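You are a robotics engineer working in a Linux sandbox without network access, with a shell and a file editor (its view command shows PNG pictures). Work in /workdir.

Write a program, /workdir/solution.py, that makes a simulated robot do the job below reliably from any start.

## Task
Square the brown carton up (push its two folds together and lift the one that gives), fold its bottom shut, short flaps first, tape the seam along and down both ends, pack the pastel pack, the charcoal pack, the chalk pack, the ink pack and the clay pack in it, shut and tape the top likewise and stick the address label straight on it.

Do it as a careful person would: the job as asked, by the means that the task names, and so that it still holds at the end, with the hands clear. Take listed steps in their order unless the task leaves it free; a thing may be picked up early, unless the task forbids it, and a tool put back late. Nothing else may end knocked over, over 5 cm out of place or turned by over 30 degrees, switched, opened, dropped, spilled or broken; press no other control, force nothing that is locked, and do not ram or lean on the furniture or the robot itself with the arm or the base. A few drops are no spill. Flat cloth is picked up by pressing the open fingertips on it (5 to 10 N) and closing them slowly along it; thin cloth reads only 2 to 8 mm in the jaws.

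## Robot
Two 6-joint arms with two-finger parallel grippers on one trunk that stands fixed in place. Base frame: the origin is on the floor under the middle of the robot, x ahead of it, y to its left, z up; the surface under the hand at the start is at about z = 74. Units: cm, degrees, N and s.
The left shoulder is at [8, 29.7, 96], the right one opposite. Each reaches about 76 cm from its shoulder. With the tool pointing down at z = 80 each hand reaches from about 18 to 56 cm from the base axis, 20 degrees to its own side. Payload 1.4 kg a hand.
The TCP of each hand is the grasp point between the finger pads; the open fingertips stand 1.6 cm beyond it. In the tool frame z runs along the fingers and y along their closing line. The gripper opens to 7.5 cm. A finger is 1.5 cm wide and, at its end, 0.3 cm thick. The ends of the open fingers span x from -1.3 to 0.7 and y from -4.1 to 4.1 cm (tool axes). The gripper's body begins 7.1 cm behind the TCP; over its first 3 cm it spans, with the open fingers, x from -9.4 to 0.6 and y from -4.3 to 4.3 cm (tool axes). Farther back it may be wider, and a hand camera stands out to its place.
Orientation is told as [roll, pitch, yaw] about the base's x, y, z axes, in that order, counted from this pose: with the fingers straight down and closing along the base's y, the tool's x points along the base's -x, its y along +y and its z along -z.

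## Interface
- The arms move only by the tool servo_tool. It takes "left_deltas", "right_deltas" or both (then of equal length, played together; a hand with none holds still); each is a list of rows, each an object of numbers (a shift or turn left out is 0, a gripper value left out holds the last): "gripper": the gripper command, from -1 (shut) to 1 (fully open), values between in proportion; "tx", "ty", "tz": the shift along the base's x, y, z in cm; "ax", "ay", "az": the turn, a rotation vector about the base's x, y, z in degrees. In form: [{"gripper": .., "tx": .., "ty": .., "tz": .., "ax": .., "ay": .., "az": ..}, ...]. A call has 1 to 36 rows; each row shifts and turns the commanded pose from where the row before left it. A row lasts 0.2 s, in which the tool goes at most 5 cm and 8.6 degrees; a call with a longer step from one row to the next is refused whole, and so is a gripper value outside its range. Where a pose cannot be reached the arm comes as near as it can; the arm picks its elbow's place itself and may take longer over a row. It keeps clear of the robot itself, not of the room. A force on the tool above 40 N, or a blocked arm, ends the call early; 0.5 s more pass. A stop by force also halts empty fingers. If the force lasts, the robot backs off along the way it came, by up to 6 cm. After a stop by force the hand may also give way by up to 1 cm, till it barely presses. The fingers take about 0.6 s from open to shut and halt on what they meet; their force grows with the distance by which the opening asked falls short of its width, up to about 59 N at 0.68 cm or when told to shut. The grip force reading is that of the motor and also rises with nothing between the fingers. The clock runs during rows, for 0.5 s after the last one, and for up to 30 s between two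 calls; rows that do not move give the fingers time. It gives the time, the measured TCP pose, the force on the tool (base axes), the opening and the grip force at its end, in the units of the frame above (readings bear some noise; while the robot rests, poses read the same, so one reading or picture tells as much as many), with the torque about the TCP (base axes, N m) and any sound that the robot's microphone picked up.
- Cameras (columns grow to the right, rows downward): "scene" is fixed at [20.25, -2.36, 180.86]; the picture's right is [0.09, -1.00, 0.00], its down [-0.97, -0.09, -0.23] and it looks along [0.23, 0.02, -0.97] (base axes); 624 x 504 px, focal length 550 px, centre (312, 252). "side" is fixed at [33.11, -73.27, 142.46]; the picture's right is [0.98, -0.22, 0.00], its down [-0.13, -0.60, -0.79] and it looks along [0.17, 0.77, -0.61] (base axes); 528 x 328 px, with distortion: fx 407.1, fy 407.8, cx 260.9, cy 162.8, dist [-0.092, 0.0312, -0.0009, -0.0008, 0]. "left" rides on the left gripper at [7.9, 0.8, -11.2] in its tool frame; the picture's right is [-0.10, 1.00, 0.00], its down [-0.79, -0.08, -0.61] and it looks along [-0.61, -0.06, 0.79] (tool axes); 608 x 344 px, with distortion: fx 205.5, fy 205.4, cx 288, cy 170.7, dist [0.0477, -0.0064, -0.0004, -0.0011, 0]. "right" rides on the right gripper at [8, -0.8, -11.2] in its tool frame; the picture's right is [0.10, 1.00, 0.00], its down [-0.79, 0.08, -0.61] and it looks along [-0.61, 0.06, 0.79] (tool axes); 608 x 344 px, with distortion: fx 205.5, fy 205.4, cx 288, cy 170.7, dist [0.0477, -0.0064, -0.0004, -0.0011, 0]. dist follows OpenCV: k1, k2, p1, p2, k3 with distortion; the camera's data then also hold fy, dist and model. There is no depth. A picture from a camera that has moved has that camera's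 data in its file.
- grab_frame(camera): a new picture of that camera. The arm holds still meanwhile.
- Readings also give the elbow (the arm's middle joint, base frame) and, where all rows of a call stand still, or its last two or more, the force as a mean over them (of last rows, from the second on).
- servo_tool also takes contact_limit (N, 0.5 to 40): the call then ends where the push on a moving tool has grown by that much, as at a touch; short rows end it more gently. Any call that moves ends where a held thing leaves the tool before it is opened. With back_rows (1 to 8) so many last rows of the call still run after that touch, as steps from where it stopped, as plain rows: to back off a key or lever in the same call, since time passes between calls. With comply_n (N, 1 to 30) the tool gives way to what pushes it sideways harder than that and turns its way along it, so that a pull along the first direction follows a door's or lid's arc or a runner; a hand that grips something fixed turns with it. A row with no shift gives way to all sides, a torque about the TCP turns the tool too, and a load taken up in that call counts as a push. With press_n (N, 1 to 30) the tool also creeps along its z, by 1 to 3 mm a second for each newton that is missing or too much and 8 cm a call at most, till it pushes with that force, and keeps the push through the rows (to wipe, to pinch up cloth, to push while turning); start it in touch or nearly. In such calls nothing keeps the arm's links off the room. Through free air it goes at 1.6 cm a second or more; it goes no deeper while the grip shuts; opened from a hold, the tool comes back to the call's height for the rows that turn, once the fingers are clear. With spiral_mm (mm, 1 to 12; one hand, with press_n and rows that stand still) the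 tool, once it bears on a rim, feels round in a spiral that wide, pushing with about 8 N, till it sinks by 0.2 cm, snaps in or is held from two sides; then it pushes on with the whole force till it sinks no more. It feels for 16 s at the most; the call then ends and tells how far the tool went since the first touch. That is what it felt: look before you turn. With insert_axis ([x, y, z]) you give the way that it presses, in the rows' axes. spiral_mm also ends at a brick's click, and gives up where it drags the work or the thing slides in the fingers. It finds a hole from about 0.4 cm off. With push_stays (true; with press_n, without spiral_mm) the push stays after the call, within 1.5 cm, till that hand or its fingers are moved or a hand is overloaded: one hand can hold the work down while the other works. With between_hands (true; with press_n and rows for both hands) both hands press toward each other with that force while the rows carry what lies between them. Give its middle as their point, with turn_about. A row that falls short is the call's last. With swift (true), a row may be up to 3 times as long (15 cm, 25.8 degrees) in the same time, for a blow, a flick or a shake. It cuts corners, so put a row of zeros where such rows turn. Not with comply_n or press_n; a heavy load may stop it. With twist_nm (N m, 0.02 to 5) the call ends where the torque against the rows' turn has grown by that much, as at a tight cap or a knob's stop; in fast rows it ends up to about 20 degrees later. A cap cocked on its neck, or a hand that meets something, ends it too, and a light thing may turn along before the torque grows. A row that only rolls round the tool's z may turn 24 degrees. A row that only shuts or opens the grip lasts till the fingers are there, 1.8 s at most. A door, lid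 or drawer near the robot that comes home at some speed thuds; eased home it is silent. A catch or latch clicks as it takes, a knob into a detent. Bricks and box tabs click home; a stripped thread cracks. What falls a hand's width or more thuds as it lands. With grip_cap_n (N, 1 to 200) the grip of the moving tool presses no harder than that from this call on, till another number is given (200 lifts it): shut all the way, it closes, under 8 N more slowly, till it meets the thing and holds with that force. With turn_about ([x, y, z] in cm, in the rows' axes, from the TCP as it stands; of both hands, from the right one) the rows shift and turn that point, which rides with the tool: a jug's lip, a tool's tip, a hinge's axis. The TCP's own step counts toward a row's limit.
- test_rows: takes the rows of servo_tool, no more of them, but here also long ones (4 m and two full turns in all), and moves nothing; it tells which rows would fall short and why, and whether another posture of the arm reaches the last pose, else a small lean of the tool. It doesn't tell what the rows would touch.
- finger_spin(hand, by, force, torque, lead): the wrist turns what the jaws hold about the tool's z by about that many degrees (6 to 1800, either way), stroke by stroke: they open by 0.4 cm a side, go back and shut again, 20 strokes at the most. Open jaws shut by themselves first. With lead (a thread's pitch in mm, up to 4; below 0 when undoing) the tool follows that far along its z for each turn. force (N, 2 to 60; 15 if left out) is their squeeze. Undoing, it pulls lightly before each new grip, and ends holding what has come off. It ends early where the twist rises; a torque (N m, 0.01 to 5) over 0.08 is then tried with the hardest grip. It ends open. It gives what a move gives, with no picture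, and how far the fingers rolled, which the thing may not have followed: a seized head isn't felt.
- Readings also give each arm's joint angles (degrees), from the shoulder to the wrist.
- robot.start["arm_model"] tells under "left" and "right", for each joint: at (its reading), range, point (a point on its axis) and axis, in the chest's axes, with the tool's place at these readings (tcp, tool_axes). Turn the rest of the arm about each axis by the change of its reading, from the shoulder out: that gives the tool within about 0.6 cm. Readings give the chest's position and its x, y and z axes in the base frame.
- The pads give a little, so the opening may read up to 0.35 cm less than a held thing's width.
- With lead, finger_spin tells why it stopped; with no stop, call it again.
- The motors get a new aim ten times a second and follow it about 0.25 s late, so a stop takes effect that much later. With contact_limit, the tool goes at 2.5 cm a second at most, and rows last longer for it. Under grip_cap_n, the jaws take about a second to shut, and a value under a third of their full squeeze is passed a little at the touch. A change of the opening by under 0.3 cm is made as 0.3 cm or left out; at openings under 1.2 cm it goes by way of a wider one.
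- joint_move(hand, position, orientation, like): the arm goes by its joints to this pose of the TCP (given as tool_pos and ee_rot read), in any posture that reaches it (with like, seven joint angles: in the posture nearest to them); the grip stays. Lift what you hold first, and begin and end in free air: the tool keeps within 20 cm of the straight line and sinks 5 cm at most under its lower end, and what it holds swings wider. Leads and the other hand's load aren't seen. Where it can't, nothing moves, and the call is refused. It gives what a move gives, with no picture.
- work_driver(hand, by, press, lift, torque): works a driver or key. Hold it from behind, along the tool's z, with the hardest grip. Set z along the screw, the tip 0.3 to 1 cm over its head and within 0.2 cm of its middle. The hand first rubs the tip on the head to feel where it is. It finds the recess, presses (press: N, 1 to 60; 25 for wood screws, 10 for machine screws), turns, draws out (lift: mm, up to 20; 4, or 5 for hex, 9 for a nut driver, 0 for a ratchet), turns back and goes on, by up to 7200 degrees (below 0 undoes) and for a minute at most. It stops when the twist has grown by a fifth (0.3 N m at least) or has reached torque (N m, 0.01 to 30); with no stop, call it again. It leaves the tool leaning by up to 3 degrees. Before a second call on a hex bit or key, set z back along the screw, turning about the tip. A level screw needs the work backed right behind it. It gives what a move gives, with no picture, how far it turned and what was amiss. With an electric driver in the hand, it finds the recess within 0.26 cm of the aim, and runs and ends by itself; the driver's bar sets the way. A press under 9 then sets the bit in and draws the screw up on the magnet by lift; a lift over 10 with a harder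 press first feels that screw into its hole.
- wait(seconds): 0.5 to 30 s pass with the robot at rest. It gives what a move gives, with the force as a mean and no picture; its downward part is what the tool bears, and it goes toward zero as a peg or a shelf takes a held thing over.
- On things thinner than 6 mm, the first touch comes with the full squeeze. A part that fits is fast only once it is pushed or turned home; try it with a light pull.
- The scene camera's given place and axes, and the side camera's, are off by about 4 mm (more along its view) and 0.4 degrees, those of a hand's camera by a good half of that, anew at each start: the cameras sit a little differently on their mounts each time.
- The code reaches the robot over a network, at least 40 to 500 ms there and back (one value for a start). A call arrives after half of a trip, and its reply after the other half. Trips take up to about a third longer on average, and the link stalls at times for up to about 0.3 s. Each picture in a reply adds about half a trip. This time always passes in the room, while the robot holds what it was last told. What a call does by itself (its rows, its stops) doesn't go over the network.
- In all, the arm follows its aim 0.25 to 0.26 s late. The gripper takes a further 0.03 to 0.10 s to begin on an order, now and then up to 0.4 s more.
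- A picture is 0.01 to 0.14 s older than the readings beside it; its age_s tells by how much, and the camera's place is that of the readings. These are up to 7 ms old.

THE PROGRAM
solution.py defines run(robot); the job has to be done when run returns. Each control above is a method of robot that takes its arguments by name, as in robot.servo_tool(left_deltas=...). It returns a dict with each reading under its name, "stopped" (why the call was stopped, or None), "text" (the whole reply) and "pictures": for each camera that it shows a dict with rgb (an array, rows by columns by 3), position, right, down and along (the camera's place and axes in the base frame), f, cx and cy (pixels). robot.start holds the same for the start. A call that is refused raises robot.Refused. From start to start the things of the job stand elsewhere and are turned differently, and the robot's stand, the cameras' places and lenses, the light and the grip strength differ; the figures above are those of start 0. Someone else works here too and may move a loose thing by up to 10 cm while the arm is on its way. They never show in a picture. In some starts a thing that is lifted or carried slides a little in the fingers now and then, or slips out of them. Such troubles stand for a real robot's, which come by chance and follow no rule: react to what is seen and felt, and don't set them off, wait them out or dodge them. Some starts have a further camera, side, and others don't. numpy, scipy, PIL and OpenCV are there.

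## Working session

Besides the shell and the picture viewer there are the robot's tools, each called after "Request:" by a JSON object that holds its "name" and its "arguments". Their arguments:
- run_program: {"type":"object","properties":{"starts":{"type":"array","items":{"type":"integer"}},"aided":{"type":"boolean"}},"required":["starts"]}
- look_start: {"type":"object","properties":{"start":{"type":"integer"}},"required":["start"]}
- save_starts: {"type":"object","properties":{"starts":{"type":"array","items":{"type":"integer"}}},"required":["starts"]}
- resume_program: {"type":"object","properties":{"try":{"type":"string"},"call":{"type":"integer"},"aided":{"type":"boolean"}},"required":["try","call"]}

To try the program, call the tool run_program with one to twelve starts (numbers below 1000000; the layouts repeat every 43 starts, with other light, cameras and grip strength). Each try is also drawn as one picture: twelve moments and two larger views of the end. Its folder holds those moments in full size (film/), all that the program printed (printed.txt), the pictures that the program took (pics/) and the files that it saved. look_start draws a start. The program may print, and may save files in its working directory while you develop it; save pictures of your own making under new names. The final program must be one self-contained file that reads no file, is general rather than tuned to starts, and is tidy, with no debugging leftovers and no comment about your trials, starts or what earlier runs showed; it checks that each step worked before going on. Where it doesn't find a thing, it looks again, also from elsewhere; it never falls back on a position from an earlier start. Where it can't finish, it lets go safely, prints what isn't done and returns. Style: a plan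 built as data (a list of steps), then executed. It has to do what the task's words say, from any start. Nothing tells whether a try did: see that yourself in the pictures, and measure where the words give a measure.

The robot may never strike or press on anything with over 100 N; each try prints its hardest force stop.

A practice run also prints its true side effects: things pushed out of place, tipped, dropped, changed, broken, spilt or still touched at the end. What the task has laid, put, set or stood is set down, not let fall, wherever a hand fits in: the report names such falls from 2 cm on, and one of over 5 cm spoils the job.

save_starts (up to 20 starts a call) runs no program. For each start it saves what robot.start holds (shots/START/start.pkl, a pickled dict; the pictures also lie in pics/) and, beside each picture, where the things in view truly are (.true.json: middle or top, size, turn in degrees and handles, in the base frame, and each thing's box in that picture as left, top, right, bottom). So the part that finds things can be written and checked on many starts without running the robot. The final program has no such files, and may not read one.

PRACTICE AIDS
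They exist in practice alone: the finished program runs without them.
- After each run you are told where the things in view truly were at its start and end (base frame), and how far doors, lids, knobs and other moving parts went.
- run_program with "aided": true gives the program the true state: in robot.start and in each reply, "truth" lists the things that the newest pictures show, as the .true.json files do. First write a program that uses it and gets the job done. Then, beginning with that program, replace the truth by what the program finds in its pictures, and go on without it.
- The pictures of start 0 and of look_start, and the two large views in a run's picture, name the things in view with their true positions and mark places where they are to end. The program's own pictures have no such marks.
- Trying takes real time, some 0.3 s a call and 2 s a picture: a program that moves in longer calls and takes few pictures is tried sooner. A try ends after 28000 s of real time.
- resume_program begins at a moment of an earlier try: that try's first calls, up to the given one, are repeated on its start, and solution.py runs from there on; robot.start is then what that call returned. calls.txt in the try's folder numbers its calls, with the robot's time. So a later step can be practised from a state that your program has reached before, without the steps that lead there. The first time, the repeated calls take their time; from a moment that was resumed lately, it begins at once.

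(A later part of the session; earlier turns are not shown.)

View /workdir/v/a.png

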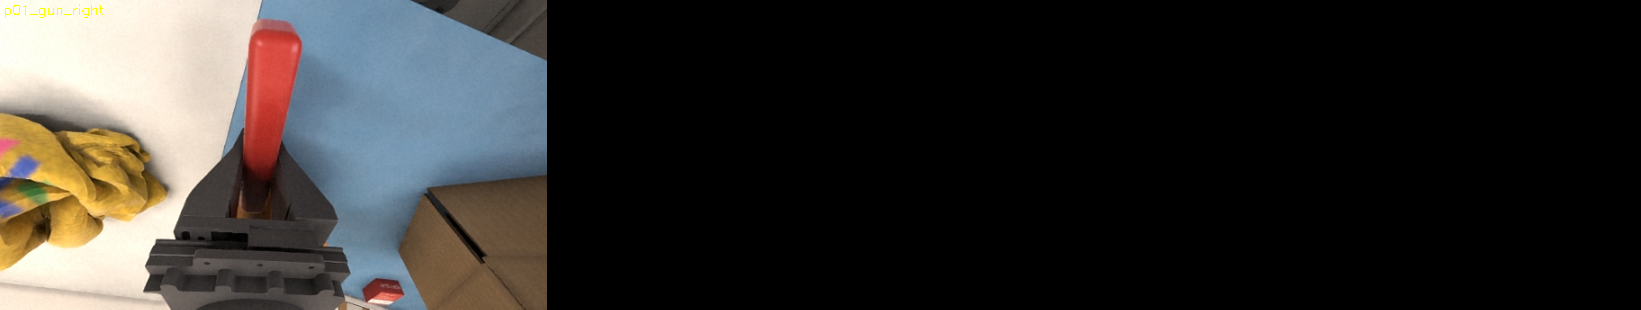

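```bash
cd /workdir && ls && cat solution.py && cat parts/p0_head.py parts/p1_motion.py
```

```text
dev
mont.py
parts
pics
runs
shots
solution.py
st.py
start0
v
import sys; sys.path.insert(0,'/workdir/dev')
from s_e import *
def run(robot):
    g,(c,yaw)=resume(robot,'045_start39/ck_seam.pkl')
    c,yaw=V(36.6,-0.2,86.6),123; g.solids['carton']=block((c[0],c[1],83),(11.4,7.9,9),turn(Z,yaw)); g.solids['shirt']=block((50,-56,76),(10,10,3))
    G=(V(33.2,-34.6,76.9),turn(Z,13))
    take_gun(g,G,PLAIN); gun_truth(g)
    G=placing(ROLL,V(46,-28,76.9),turn(Z,48)); put_gun(g,G,PLAIN); G2=gun_truth(g); print(G[0])
    take_gun(g,G2,FLIPPED); gun_truth(g)
    g.shift('right',Z*6)
    g.travel('right',carrying(work(c,yaw,91.85,-16,-3.5,72),FLIPPED),hold=2); g.show('right','ready'); print(roller(g,c,yaw,91.85))
    gun_truth(g); g.pic('scene'); g.box('ready')
    g.save('gun',(c,yaw))
"""Squares up, tapes, packs, shuts and labels the brown carton.

Lengths are in cm, angles in degrees and forces in N, in the robot's base frame.
A pose is a pair (point, rotation matrix).
"""
import cv2
import numpy as np
from scipy.optimize import least_squares, minimize
from scipy.spatial.transform import Rotation

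X, Y, Z = np.eye(3)
DOWN = np.diag([-1.0, 1.0, -1.0])
SIDE = {"left": 1, "right": -1}
TABLE = 74.0


class Failed(Exception):
    """A step did not work."""


def vec(*values):
    return np.array(values, float)


def norm(v):
    return np.linalg.norm(v, axis=-1)


def unit(v):
    return v / norm(v)[..., None]


def sin(degrees):
    return np.sin(np.radians(degrees))


def cos(degrees):
    return np.cos(np.radians(degrees))


def heading(v):
    return np.degrees(np.arctan2(v[..., 1], v[..., 0]))


def wrap(degrees, period=360):
    return (degrees + period / 2) % period - period / 2


def turn(axis, degrees):
    return Rotation.from_rotvec(np.multiply.outer(np.radians(degrees), unit(axis))).as_matrix()


def turn_between(a, b):
    return Rotation.from_matrix(b @ a.T).as_rotvec(degrees=True)


def frame(z, x):
    """The rotation whose z axis is z and whose x axis is nearest to x."""
    z = unit(z)
    y = unit(np.cross(z, x))
    return np.stack([np.cross(y, z), y, z], -1)


def at_height(point, z):
    return vec(point[0], point[1], z)


def shifted(pose, by):
    return pose[0] + by, pose[1]


def backed(pose, by):
    """The pose drawn back along its fingers."""
    return pose[0] - by * pose[1][:, 2], pose[1]


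def placing(spot, point, rotation):
    """The pose that puts a spot given in tool axes on a point."""
    return point - rotation @ spot, rotation


# ---------------------------------------------------------------- the arms

UPPER_ARM, FOREARM, WRIST, HAND, HAND_OFFSET, ELBOW_KINK = 26.4, 25.22, 7.4, 16.63, 4.4, 13.76
JOINT_LOW, JOINT_HIGH = vec(-148, -88, 22, -88, 2, -118), vec(173, 118, 175, 88, 178, 118)
JOINT_STIFFNESS = vec(80, 80, 80, 10, 10, 10) * 100
OPEN = 7.5


def arm_base(hand):
    return vec(6, 30 * SIDE[hand], 96)


def forward(hand, q):
    """Tool point, tool axes and the chain shoulder, elbow, wrist, hand for joint angles (..., 6)."""
    s = SIDE[hand]
    q1, q2, q3, q4, q5, q6 = (q[..., i, None] for i in range(6))
    out = cos(q1) * X - s * sin(q1) * Y
    side = np.cross(Z, out)
    shoulder = arm_base(hand) + 2 * out
    elbow = shoulder + UPPER_ARM * (sin(q2) * out + cos(q2) * Z)
    wrist = elbow + FOREARM * (sin(q2 + q3 - ELBOW_KINK) * out + cos(q2 + q3 - ELBOW_KINK) * Z)
    link = sin(q2 + q3 + q4) * out + cos(q2 + q3 + q4) * Z
    root = wrist + WRIST * link
    z = sin(q5) * link - s * cos(q5) * side
    across = sin(q5) * side + s * cos(q5) * link
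    y = cos(q6) * across - s * sin(q6) * np.cross(z, across)
    x = np.cross(y, z)
    return root + HAND * z + HAND_OFFSET * x, np.stack([x, y, z], -1), (shoulder, elbow, wrist, root)


def inverse(hand, point, rotation):
    """Joint angles for poses, and how many degrees they keep from the arm's limits."""
    s = SIDE[hand]
    x, y, z = (rotation[..., i] for i in range(3))
    d = point - HAND * z - HAND_OFFSET * x - arm_base(hand)
    out = unit(d * (1, 1, 0))
    side = np.cross(Z, out)
    swing = np.degrees(np.arcsin(np.clip((z * side).sum(-1), -1, 1)))
    pitch = np.degrees(np.arctan2(-z[..., 2], (z * out).sum(-1)))
    link = cos(pitch)[..., None] * out - sin(pitch)[..., None] * Z
    u, v = (d * out).sum(-1) - 2 - WRIST * cos(pitch), d[..., 2] + WRIST * sin(pitch)
    span = np.hypot(u, v)
    bend = np.degrees(np.arccos(np.clip((span ** 2 - UPPER_ARM ** 2 - FOREARM ** 2) / (2 * UPPER_ARM * FOREARM), -1, 1)))
    q2 = np.degrees(np.arctan2(u, v) - np.arctan2(FOREARM * sin(bend), UPPER_ARM + FOREARM * cos(bend)))
    q3 = bend + ELBOW_KINK
    across = cos(swing)[..., None] * side - sin(swing)[..., None] * link
    roll = np.degrees(np.arctan2((np.cross(across, y) * z).sum(-1), (across * y).sum(-1)))
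    q = np.stack([-s * heading(d), q2, q3, pitch - q2 - q3 + 90, 90 + s * swing, -s * roll], -1)
    beyond = np.maximum(span - UPPER_ARM - FOREARM, 0)
    return q, np.minimum(q - JOINT_LOW, JOINT_HIGH - q).min(-1) - 10 * beyond


def pushing(hand, pose, spot, force):
    """The aim with which the soft joints bring a spot of the tool to bear with this force at this pose."""
    q = inverse(hand, *pose)[0]
    point, rotation, _ = forward(hand, q + np.vstack([np.zeros(6), 0.01 * np.eye(6)]))
    spots = point + rotation @ spot
    torque = (spots[1:] - spots[0]) @ force / np.radians(0.01)
    return forward(hand, np.clip(q + np.degrees(torque / JOINT_STIFFNESS), JOINT_LOW + 1, JOINT_HIGH - 1))[:2]


def hand_balls(width):
    """Balls (x, y, z, radius) in tool axes that fill the gripper and its camera."""
    finger = [(-0.3, 0.2, 1.0, 0.6), (-0.6, 0.3, -0.8, 1.0), (-2.2, 0.3, -1.0, 0.7), (-0.8, 0.7, -3.2, 1.3),
              (-3.8, 0.5, -3.4, 1.2), (-1.0, 0.9, -5.8, 1.5), (-4.0, 0.8, -5.8, 1.5), (-6.6, 0.6, -6.0, 1.3)]
    balls = [(x, s * (y + width / 2), z, r) for x, y, z, r in finger for s in (-1, 1)]
    balls += [(x, y, -8.8, 1.8) for x in (-1.2, -4.4, -7.6) for y in (-3, 0, 3)]
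    balls += [(-4.4, 0, -12.5, 3.3), (1.5, 0, -12, 1.0), (4.5, 0, -12, 1.0), (8.5, 0, -12.2, 2.0)]
    return np.array(balls)


def arm_balls(hand, q, balls):
    """Centres (..., n, 3) and radii (n) of the balls of a whole arm."""
    point, rotation, (shoulder, elbow, wrist, root) = forward(hand, q)
    links = [elbow + f * (wrist - elbow) for f in (0, 0.25, 0.5, 0.75, 1)] + [root, (shoulder + elbow) / 2]
    tool = point[..., None, :] + balls[:, :3] @ np.swapaxes(rotation, -1, -2)
    return np.concatenate([np.stack(links, -2), tool], -2), np.r_[5, 4, 3.6, 3.6, 4, 4, 4.5, balls[:, 3]]


def block(centre, half, rotation=np.eye(3)):
    return vec(*centre), rotation, vec(*half)


def block_distance(solid, points):
    centre, rotation, half = solid
    d = np.abs((points - centre) @ rotation) - half
    return norm(np.maximum(d, 0)) + np.minimum(d.max(-1), 0)


def between(a, b, count):
    spin = turn_between(a[1], b[1])
    return [(a[0] + f * (b[0] - a[0]), Rotation.from_rotvec(f * spin, degrees=True).as_matrix() @ a[1])
            for f in np.arange(1, count + 1) / count]


class Rig:
    """Moves the arms, and knows what they must keep clear of."""

    def __init__(self, robot):
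        self.robot, self.reading = robot, robot.start
        self.aim = {hand: self.pose(hand) for hand in SIDE}
        self.load = {hand: np.zeros((0, 4)) for hand in SIDE}
        self.solids = {"table": block((80, 0, TABLE - 5), (70, 120, 5)), "mount": block((-5, 0, 86), (20, 45, 3)),
                       "mast": block((-4, 0, 130), (3, 3, 45))}
        self.random = np.random.default_rng(0)

    def pose(self, hand):
        rotation = Rotation.from_euler("xyz", self.reading[hand + "_ee_rot"], degrees=True).as_matrix()
        return vec(*self.reading[hand + "_tool_pos"]), rotation @ DOWN

    def spot(self, hand, spot):
        point, rotation = self.pose(hand)
        return point + rotation @ spot

    def width(self, hand):
        return self.reading[hand + "_width"]

    def force(self, hand):
        return vec(*self.reading[hand + "_force"])

    def call(self, control, **arguments):
        reply = getattr(self.robot, control)(**arguments)
        if "left_tool_pos" in reply:
            self.reading = reply
        return reply

    def wait(self, seconds):
        self.call("wait", seconds=seconds)

    def play(self, paths, widths=None, hold=0, **options):
        """Runs the hands through lists of poses, a row each. Tells why they stopped, if they did."""
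        count = max(len(path) for path in paths.values()) + hold
        paths = {hand: path + path[-1:] * (count - len(path)) for hand, path in paths.items()}
        for first in range(0, count, 36):
            deltas = {}
            for hand, path in paths.items():
                rows = deltas[hand + "_deltas"] = []
                for pose in path[first:first + 36]:
                    step = np.r_[pose[0] - self.aim[hand][0], turn_between(self.aim[hand][1], pose[1])]
                    rows.append(dict(zip(("tx", "ty", "tz", "ax", "ay", "az"), step.round(4).tolist())))
                    self.aim[hand] = pose
                if first == 0 and hand in (widths or {}):
                    rows[0]["gripper"] = float(np.clip(2 * widths[hand] / OPEN - 1, -1, 1))
            reply = self.call("servo_tool", **deltas, **options)
            stop = reply["stopped"] or ("out of reach" if "out of reach" in reply["text"] else None)
            if stop:
                self.aim.update({hand: self.pose(hand) for hand in paths})
                return stop
        return None

    def follow(self, ways, speed=3.0, spin=7.0, **options):
        """Moves the hands together on straight lines through lists of poses."""
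        paths = {hand: [self.aim[hand]] for hand in ways}
        for goals in zip(*ways.values()):
            count = 1
            for hand, goal in zip(ways, goals):
                last = paths[hand][-1]
                joints = np.abs(inverse(hand, *goal)[0] - inverse(hand, *last)[0]).max()
                count = max(count, norm(goal[0] - last[0]) / speed, norm(turn_between(last[1], goal[1])) / spin, joints / 9)
            for hand, goal in zip(ways, goals):
                paths[hand] += between(paths[hand][-1], goal, int(np.ceil(count - 1e-6)))
        return self.play({hand: path[1:] for hand, path in paths.items()}, **options)

    def line(self, hand, *poses, width=None, **options):
        return self.follow({hand: poses}, widths=None if width is None else {hand: width}, **options)

    def shift(self, hand, by, **options):
        return self.line(hand, shifted(self.aim[hand], by), **options)

    def grip(self, hand, width, **options):
        return self.line(hand, self.aim[hand], width=width, hold=3, **options)

    def settle(self, hand, point, within=0.2, tries=2):
        """Takes out what friction and load leave between the tool and a point."""
        for _ in range(tries):
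            error = point - self.pose(hand)[0]
            if norm(error) > within:
                self.shift(hand, error, hold=1)

    def clearance(self, hand, q, width=None, ignore=(), other=True):
        """The least gap between an arm, with its load, and the solids and the other arm."""
        balls = np.vstack([hand_balls(self.width(hand) if width is None else width), self.load[hand]])
        centres, radii = arm_balls(hand, q, balls)
        gaps = [(block_distance(solid, centres) - radii).min(-1) for name, solid in self.solids.items()
                if not name.startswith(ignore)]
        if other:
            far = "right" if hand == "left" else "left"
            balls = np.vstack([hand_balls(self.width(far)), self.load[far]])
            others, sizes = arm_balls(far, inverse(far, *self.pose(far))[0], balls)
            squares = (centres ** 2).sum(-1)[..., None] + (others ** 2).sum(-1) - 2 * centres @ others.T
            gaps.append((np.sqrt(np.maximum(squares, 0)) - radii[:, None] - sizes).min((-1, -2)) - 1)
        return np.min(gaps, 0)

    def route(self, hand, goal, width, ignore):
        """Joint angles through which an arm gets to a pose with room to spare."""
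        (start, _), (end, margin) = inverse(hand, *self.aim[hand]), inverse(hand, *goal)
        if margin < 0:
            raise Failed(f"the {hand} arm cannot reach {goal[0].round()}")
        ends = self.clearance(hand, np.array([start, end]), width, ignore)
        f = np.linspace(0, 1, 25)
        wanted = np.minimum(3, np.minimum(ends[0] - 0.3 + 8 * f, ends[1] - 0.3 + 8 * (1 - f)))
        mix = np.array([np.interp(f, (0, 1 / 3, 2 / 3, 1), row) for row in np.eye(4)]).T
        best, cost, spread = start + np.linspace(0, 1, 4)[:, None] * (end - start), np.inf, 0
        for spread in (0, 15, 25, 25, 15, 30, 10, 20, 10, 30, 10, 5):
            ways = best + np.zeros((60 if spread else 1, 1, 1))
            ways[:, 1:3] += spread * self.random.normal(size=(len(ways), 1, 6)) * (0.7, 1, 1, 1, 1, 0.5)
            ways[:, 1:3] += spread * self.random.normal(size=(len(ways), 2, 6)) * 0.4
            ways[:, 1:3] = np.clip(ways[:, 1:3], JOINT_LOW + (5, 60, 8, 2, 8, 0), JOINT_HIGH - (5, 5, 4, 2, 8, 0))
            lack = np.maximum(wanted - self.clearance(hand, mix @ ways, width, ignore), 0).max(-1)
            costs = 400 * lack + np.abs(np.diff(ways, axis=1)).max(-1).sum(-1)
            if costs.min() < cost:
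                best, cost, short = ways[costs.argmin()], costs.min(), lack[costs.argmin()]
            if short < 0.2:
                break
        if short > 2:
            raise Failed(f"the {hand} arm finds no free way to {goal[0].round()}")
        return best

    def travel(self, hand, goal, width=None, ignore=(), speed=4.6, spin=8.0, hold=0):
        """Moves a hand through free air, round what is in the way."""
        way = self.route(hand, goal, None if width is None else max(width, self.width(hand)), ignore)
        f = np.linspace(0, 3, 241)
        q = np.array([np.interp(f, range(4), joint) for joint in way.T]).T
        points, rotations, _ = forward(hand, q)
        spins = Rotation.from_matrix(rotations[1:] @ np.swapaxes(rotations[:-1], 1, 2)).magnitude()
        rows = np.max([norm(np.diff(points, axis=0)) / speed, np.degrees(spins) / spin, np.abs(np.diff(q, axis=0)).max(1) / 10], 0)
        rows = np.r_[0, np.cumsum(rows * np.interp(f[1:], (0, 0.3, 2.6, 3), (1.6, 1, 1, 1.8)) + 1e-6)]
        marks = np.interp(np.linspace(0, rows[-1], int(rows[-1]) + 2)[1:], rows, f)
        points, rotations, _ = forward(hand, np.array([np.interp(marks, range(4), joint) for joint in way.T]).T)
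        stop = self.play({hand: list(zip(points, rotations))}, None if width is None else {hand: width}, hold)
        if stop:
            raise Failed(f"the {hand} arm was stopped on its way: {stop}")
```

```bash
cd /workdir && cat dev/dv.py dev/s_c.py dev/s_d.py dev/s_e.py mont.py; ls runs/046_start39
```

```text
"""dev layer: loads the parts into one namespace, adds logging, truth and checkpoints"""
import glob, pickle, os, sys, time
for _f in sorted(glob.glob('/workdir/parts/p*.py')): exec(compile(open(_f).read(),_f,'exec'),globals())
np.set_printoptions(precision=2,suppress=True,linewidth=220)
V=vec
class DRig(Rig):
    def __init__(s,robot,n=0):
        Rig.__init__(s,robot); s.n=n; s.truth={}; s.k=0; s.note(robot.start); s.log=[]
    def __getstate__(s): return {k:v for k,v in s.__dict__.items() if k!='robot'}
    def note(s,r):
        for t in r.get('truth') or []: s.truth[t['name']]=t
    def call(s,control,**kw):
        s.n+=1; r=Rig.call(s,control,**kw); s.note(r)
        if control=='servo_tool' and 'out of reach' in r['text']: print('   !! [%d]'%s.n,[l[:200] for l in r['text'].split('\n') if 'out of reach' in l])
        elif r.get('stopped') and 'contact_limit' not in kw: print('   !! [%d]'%s.n,r['stopped'][:110])
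        return r
    def show(s,h,tag=''):
        p,R=s.pose(h); q,m=inverse(h,*s.aim[h])
        print(f"[{s.n}] {tag} {h[0]} t{s.reading['clock']} p{p.round(1)} e{(p-s.aim[h][0]).round(1)} r{turn_between(s.aim[h][1],R).round(0)} m{m:.0f} F{s.force(h)} w{s.width(h)}")
    def pic(s,cam,name=''):
        r=s.call('grab_frame',camera=cam); P=r['pictures'][cam]; s.k+=1; name=f'p{s.k:02d}_{name}_{cam}'
        cv2.imwrite(name+'.png',P['rgb'][:,:,::-1])
        pickle.dump(dict(P=P,r={k:v for k,v in s.reading.items() if k not in('pictures','arm_model')},truth=r.get('truth'),aim=dict(s.aim)),open(name+'.pkl','wb'))
        return P
    def save(s,name,extra=None):
        pickle.dump((s,extra),open(f'ck_{name}.pkl','wb')); print('CHECKPOINT',name,'call',s.n,'t',s.reading['clock'])
    def box(s,tag='',cam='scene'):
        r=s.call('grab_frame',camera=cam); T={t['name']:t for t in r['truth']}
        W={k:V(*T[n]['centre']) for k,n in (('f','brown carton'),('b','brown carton back wall'),('l','brown carton left wall'),('r','brown carton right wall')) if n in T}
        ax=[T[n]['axis'] for n in T if n.endswith('wall')]
        fl=' '.join('%s%s%d'%(k[13],k.split()[3][0],round(t['now'])) for k,t in sorted(T.items()) if k.endswith('flap') and abs(t['now'])>1.5)
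        c=(W['f']+W['b'])/2 if 'f' in W and 'b' in W else (W['l']+W['r'])/2 if 'l' in W and 'r' in W else None
        yaw=T['brown carton']['yaw']%180 if 'brown carton' in T else None
        if tag is not None: print(tag,'c',None if c is None else c.round(1),'yaw',yaw,'axis',ax[:1],'shear',s.truth['brown carton left wall']['now'],fl,'F',s.force('left').round(),s.force('right').round())
        return c,yaw
    def world(s):
        for k,t in s.truth.items():
            if k.endswith('pack') or k in('red tape gun','label feeder'):
                s.solids[k.split()[-2] if 'gun' not in k else 'gun']=block(t['centre'],V(*t['size'])/2,turn(Z,t['yaw']))
def old(robot,path):
    sys.path.insert(0,'/workdir/dev'); o=pickle.load(open('/workdir/runs/'+path,'rb'))
    s=DRig.__new__(DRig); s.robot=type('R',(),{'start':o.r}); Rig.__init__(s,s.robot); s.robot=robot; s.aim=dict(o.cmd); s.n=o.n; s.truth=o.truth; s.k=0; return s
def resume(robot,path):
    s,extra=pickle.load(open('/workdir/runs/'+path,'rb')); s.robot=robot; s.k=0; return s,extra
from dv import *
def axes(yaw): return turn(Z,yaw)@X, turn(Z,yaw)@-Y
def short_pose(h,c,yaw,zh,th,out=0,r=5.8,pitch=10):
    A,B=axes(yaw); a=A*SIDE[h]
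    lean=np.interp(th,[0,35,80,100,130,160],[4,8,40,40,28,12]); w=43-lean
    dirn=lambda t: cos(t)*Z-sin(t)*a
    hinge=V(*c[:2],zh)+a*11.2
    p=hinge+7.5*dirn(th)-(7.5-r)*dirn(max(th,w)); n=dirn(max(th,w)+90)
    R=turn(A,-pitch)@frame(-a*sin(lean)-Z*cos(lean),a)
    o=V(np.interp(th,[45,80],[-0.7,0.4]),0,1.6)
    return placing(o,p-n*(0.2+out),R),o,n
def hold_short(h,c,yaw,zh,depth):
    A,B=axes(yaw); R=frame(B*sin(28)-Z*cos(28),-B)
    return placing(V(0,0,1.6),V(*c[:2],zh+3)+A*SIDE[h]*11.2+B*0.5-R[:,2]*(4.5-depth)/cos(28),R)
def hold_long(h,c,yaw,zh,depth,lean=38,at=7.0,side=-1):
    A,B=axes(yaw); a=A*SIDE[h]
    R=frame(-a*sin(lean)-Z*cos(lean),a)
    tip=V(*c[:2],zh+7.85-4.5)+a*at+B*side*7.7-R[:,2]*(4.5-depth)/cos(lean)
    return placing(V(0,0,1.6),tip,R)
def take(g,h,pose):
    g.travel(h,pose(-2),width=5,hold=1); g.line(h,pose(4.5),speed=2,hold=1); g.settle(h,pose(4.5)[0]); g.grip(h,0)
def short(g,h,c,yaw,zh,hold=3,r=5.8):
    o='left' if h=='right' else 'right'; A,B=axes(yaw); a=A*SIDE[h]
    g.travel(h,short_pose(h,c,yaw,zh,0,3)[0],width=0,hold=1)
    rest=g.aim[o]; p0=g.pose(o)[0]; moved=np.zeros(3); F=8.; dr=0; side=0
    def aims(th,F):
        pose,spot,n=short_pose(h,c+moved+B*side,yaw,zh,th,r=r+dr)
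        return pushing(h,pose,spot,F*n),pushing(o,rest,V(0,0,0),-0.7*F*n*(1,1,0))
    g.follow(dict(zip((h,o),zip(aims(0,0),aims(15,3.5),aims(30,6)))),speed=1.2,spin=5); goal=30
    for i in range(20):
        moved=(g.pose(o)[0]-p0)*(1,1,0)
        d=g.spot(h,short_pose(h,c,yaw,zh,goal)[1])-(V(*c[:2],zh)+a*11.2+moved)
        th=(np.degrees(np.arctan2(-d@a,d[2]))+40)%360-38; rm=np.hypot(d@a,d[2])
        g.box('goal %d th %d r %.1f F %.1f dr %.1f'%(goal,th,rm,F,dr))
        if th>152: break
        F=np.clip(F+0.12*(goal+8-th),3,12) if i else F; dr=np.clip(dr+0.6*(r-rm),-1.5,1.5); side=np.clip(side-0.5*d@B,-1.5,1.5)
        goal=min(th+8,152); g.follow(dict(zip((h,o),zip(aims(goal,F)))),speed=1.2,spin=5)
    g.wait(hold); g.box('held')
    g.follow({h:[short_pose(h,c,yaw,zh,th)[0] for th in (130,100)]+[short_pose(h,c,yaw,zh,80,4)[0],short_pose(h,c,yaw,zh,30,7)[0]],o:[rest]*4},speed=2)
    return g.box('free')
def shorts(g,c,yaw,zh):
    g.solids['carton']=block((c[0],c[1],zh-4.8),(11.3,7.8,12.5),turn(Z,yaw))
    take(g,'left',lambda d:hold_short('left',c,yaw,zh,d)); g.box('held')
    short(g,'right',c,yaw,zh)
    take(g,'right',lambda d:hold_long('right',c,yaw,zh,d)); g.box('held')
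    g.grip('left',5); g.line('left',hold_short('left',c,yaw,zh,-2)); g.box('changed')
    short(g,'left',c,yaw,zh)
from s_c import *
LT=V(0.4,0,1.6)
def long_pose(h,c,yaw,zh,th,out=0,r=5.9):
    A,B=axes(yaw); a=A*SIDE[h]; b=B*SIDE[h]
    dirn=lambda t: cos(t)*Z-sin(t)*b
    hinge=V(*c[:2],zh+0.35)+b*7.7+a*np.interp(th,[30,90],[0.5,4])
    w=np.interp(th,[0,90],[25,5])*SIDE[h]*(1 if h=='left' else 0.3)
    R=turn(A,-w)@frame(-a*sin(46)-Z*cos(46),a); n=dirn(th+90)
    return placing(LT,hinge+r*dirn(th)-n*(np.interp(th,[0,35],[1.3,0.4])+out),R),n,hinge,b
def longs(g,c,yaw,zh,r=5.9):
    A,B=axes(yaw)
    for h in SIDE: g.travel(h,long_pose(h,c,yaw,zh,0,2.5)[0],width=0,hold=1)
    F={h:9. for h in SIDE}; dr={h:0 for h in SIDE}
    def aim(h,th,F):
        pose,n,_,_=long_pose(h,c,yaw,zh,th,r=r+dr[h]); return pushing(h,pose,LT,F*n)
    g.follow({h:[aim(h,0,0),aim(h,10,4),aim(h,20,7)] for h in SIDE},speed=1.2,spin=5); goal=20
    for i in range(12):
        ths={}
        for h in SIDE:
            _,n,hinge,b=long_pose(h,c,yaw,zh,goal); d=g.spot(h,LT)+0.4*n-hinge
            ths[h]=np.degrees(np.arctan2(-d@b,d[2])); rm=np.hypot(d@b,d[2]); dr[h]=np.clip(dr[h]+0.6*(r-rm),-1.5,1.5)
            if i: F[h]=np.clip(F[h]+0.12*(goal+6-ths[h]),4,13)
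            print('   ',h,'th %d r %.1f F %.1f'%(ths[h],rm,F[h]),end='')
        g.box(' goal %d'%goal)
        if min(ths.values())>83 or goal>=90: break
        goal=min(np.mean(list(ths.values()))+8,90); g.follow({h:[aim(h,goal,F[h])] for h in SIDE},speed=1.2,spin=5)
    g.follow({h:[aim(h,90,11)] for h in SIDE},speed=1.2); g.wait(5); g.box('held')
    for h in SIDE: g.show(h)
    g.follow({h:[aim(h,70,0),aim(h,45,0),shifted(aim(h,40,0),Z*3+A*SIDE[h]*5)] for h in SIDE},speed=1.5,hold=2); return g.box('free')
def seam_pose(c,yaw,zh,up,at=8,lean=35):
    A,B=axes(yaw)
    return placing(LT,V(*c[:2],zh+0.55+up)+A*at,frame(-A*sin(lean)-Z*cos(lean),A))
def hold_seam(g,c,yaw,zh,F=18):
    h='left'; g.travel(h,seam_pose(c,yaw,zh,7),width=7.5,hold=1); g.line(h,seam_pose(c,yaw,zh,4.5),hold=1); g.settle(h,seam_pose(c,yaw,zh,4.5)[0]); g.box('over')
    for up,f,w in ((3,6,7.5),(2,10,6),(1,13,4.5),(0,F,4)):
        g.line(h,pushing(h,seam_pose(c,yaw,zh,up),LT,-Z*f),width=w,speed=1,hold=1); g.box(up); g.show(h)
from s_d import *
ROLLER=V(23.5,-3.5,0); ROLL=V(13,2.6,0); COM=V(11,1,0)
PLAIN=(V(1.5,0,-0.8),DOWN); FLIPPED=(V(5,0,-0.8),np.diag([1.,-1,-1]))
GUNBALLS=np.array([(13,2.6,0,5.5),(23.3,-3,1.3,1.8),(23.3,-3,-1.3,1.8),(19.5,0,0,2.7)]+[(x,0,0,1.5) for x in (-5,-2,1,4)])
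def compose(a,b): return a[0]+a[1]@b[0],a[1]@b[1]
def inv(a): return -a[1].T@a[0],a[1].T
def local(grasp,p): return grasp[1].T@(p-grasp[0])
def carrying(pose,grasp,force=np.zeros(3)):
    h='right'; q=inverse(h,*pose)[0]
    a=inverse(h,*pushing(h,pose,local(grasp,COM),4.5*Z))[0]; b=inverse(h,*pushing(h,pose,local(grasp,ROLLER),force))[0]
    return forward(h,np.clip(a+b-q,JOINT_LOW+1,JOINT_HIGH-1))[:2]
def take_gun(g,G,grasp):
    h='right'; P=compose(G,grasp); g.solids.pop('gun',None); g.solids['gun']=block(G[0]+G[1]@V(16,1.5,0),(9,6.5,2.9),G[1])
    g.travel(h,shifted(P,Z*6),width=6,hold=1); g.settle(h,P[0]+Z*6,0.3,1); g.shift(h,-Z*6,speed=2,hold=1); g.settle(h,P[0],0.25); g.show(h,'at handle'); g.grip(h,0); g.show(h,'shut')
    del g.solids['gun']; g.load[h]=np.array([(*local(grasp,b[:3]),b[3]) for b in GUNBALLS])
    g.line(h,carrying(shifted(P,Z*2.5),grasp),speed=1,hold=1); g.show(h,'lifted')
def put_gun(g,G,grasp):
    h='right'; P=compose(G,grasp)
    g.line(h,carrying(shifted(P,Z*2.5),grasp),speed=2,spin=5); g.line(h,shifted(P,Z*0.2),speed=0.6,hold=1); g.show(h,'down')
    g.grip(h,6); g.load[h]=np.zeros((0,4)); g.shift(h,Z*6)
def gun_truth(g,cam='right'):
    g.pic(cam,'gun'); t=g.truth['red tape gun']; print('gun',t['handles'],t['yaw'],t['tilt']); return V(*t['handles'][0]),turn(Z,t['yaw'])
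def work(c,yaw,top,s,dz,e,side=0):
    t,B=axes(yaw); x=-(cos(e)*t+sin(e)*Z); R=frame(np.cross(Z,t),x)
    return compose(placing(ROLLER,V(*c[:2],top+dz)+t*s+B*side,R),FLIPPED)
def roller(g,c,yaw,top):
    t,B=axes(yaw); d=g.spot('right',local(FLIPPED,ROLLER))-V(*c[:2],top); x=g.pose('right')[1][:,0]
    return V(d@t,d[2],d@B,np.degrees(np.arctan2(-x[2],-x@t)))
import sys,cv2,numpy as np,glob,os
# usage: mont.py out cols scale files...
out,cols,sc=sys.argv[1],int(sys.argv[2]),float(sys.argv[3])
ims=[]
for f in sys.argv[4:]:
    crop=None
    if '@' in f: f,c=f.split('@'); crop=list(map(int,c.split(',')))
    f=sorted(glob.glob(f))[0]; a=cv2.imread(f)
    if crop: a=a[crop[1]:crop[3],crop[0]:crop[2]]
    a=cv2.resize(a,None,fx=sc,fy=sc,interpolation=cv2.INTER_CUBIC if sc>1 else cv2.INTER_AREA)
    cv2.putText(a,os.path.basename(f)[:-4],(3,14),0,0.45,(0,255,255),1)
    ims.append(a)
H=max(a.shape[0] for a in ims);W=max(a.shape[1] for a in ims)
rows=(len(ims)+cols-1)//cols
M=np.zeros((rows*H,cols*W,3),np.uint8)
for i,a in enumerate(ims): M[i//cols*H:i//cols*H+a.shape[0],i%cols*W:i%cols*W+a.shape[1]]=a
cv2.imwrite(out,M)
calls.txt
ck_gun.pkl
film
film.png
p01_gun_right.pkl
p01_gun_right.png
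p02_gun_right.pkl
p02_gun_right.png
p03_gun_right.pkl
p03_gun_right.png
p04_gun_right.pkl
p04_gun_right.png
p05__scene.pkl
p05__scene.png
pics
printed.txt
solution.py
```

```bash
cd /workdir && python mont.py v/a.png 2 1.0 runs/046_start39/p04_gun_right.png runs/046_start39/p05__scene.png && ls runs/046_start39/film runs/046_start39/pics | head -40 && tail -30 runs/046_start39/printed.txt | cut -c1-220
```

```text
runs/046_start39/film:
00_171s.png
01_180s.png
02_191s.png
03_202s.png
04_214s.png
05_225s.png
06_225s.png
07_239s.png
08_256s.png
09_257s.png
10_257s.png
11_257s.png

runs/046_start39/pics:
198_left.json
198_left.png
206_right.json
206_right.png
211_right.json
211_right.png
219_right.json
219_right.png
224_right.json
224_right.png
225_scene.json
225_scene.png
226_scene.json
226_scene.png
[167] at handle r t221.5 p[ 34.7 -34.3  76. ] e[0.4 0.2 1.6] r[-0. -1.  2.] m55 F[0.8 0.7 1. ] w5.95
[168] shut r t223.3 p[ 34.7 -34.3  76. ] e[0.4 0.2 1.5] r[-0. -1.  2.] m55 F[0.1 0.7 4.5] w2.22
[169] lifted r t225.4 p[ 33.8 -34.2  79. ] e[-2.3  0.  -0.3] r[-1.  4.  2.] m55 F[ 0.1 -0.3 -4.9] w2.18
gun [[32.1, -34.6, 79.9]] 12.0 5
[172] down r t229.8 p[ 39.9 -38.2  77.7] e[-0.3  0.1  1.4] r[-1. -0.  1.] m52 F[-1.8  0.2 -0.8] w2.18
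gun [[39.0, -39.9, 76.9]] 47.0 0
[ 39.23 -39.4   76.9 ]
[179] at handle r t242.6 p[ 42.6 -36.2  76.2] e[ 0.1 -0.6  1.8] r[-0.  0.  2.] m-0 F[ 0.1 -0.4  2. ] w5.98
[180] shut r t244.5 p[ 42.5 -36.1  76.2] e[-0.  -0.4  1.8] r[0. 0. 2.] m-0 F[-1.3 -1.8  4.4] w2.2
[181] lifted r t246.5 p[ 41.7 -36.1  78.6] e[-2.1 -0.2 -1.2] r[-1.  6.  1.] m1 F[ 0.3  0.5 -4.6] w2.18
gun [[38.4, -39.9, 79.3]] 46.0 2
[185] ready r t256.4 p[ 44.6 -11.2 108.9] e[-0.4 -0.1 -3. ] r[-3.  7. -1.] m35 F[ 0.1  0.6 -2.1] w2.18
[-16.29  -1.63   0.18  71.01]
gun [[42.1, -10.3, 114.4]] -49.0 93
ready c [36.6 -0.2 86.6] yaw 124.0 axis [[0.0, 0.0, 1.0]] shear 87.5 bb89 fb90 lb96 rb91 F [-2.  2. 21.] [ 0.  1. -2.]
CHECKPOINT gun call 188 t 256.4
```

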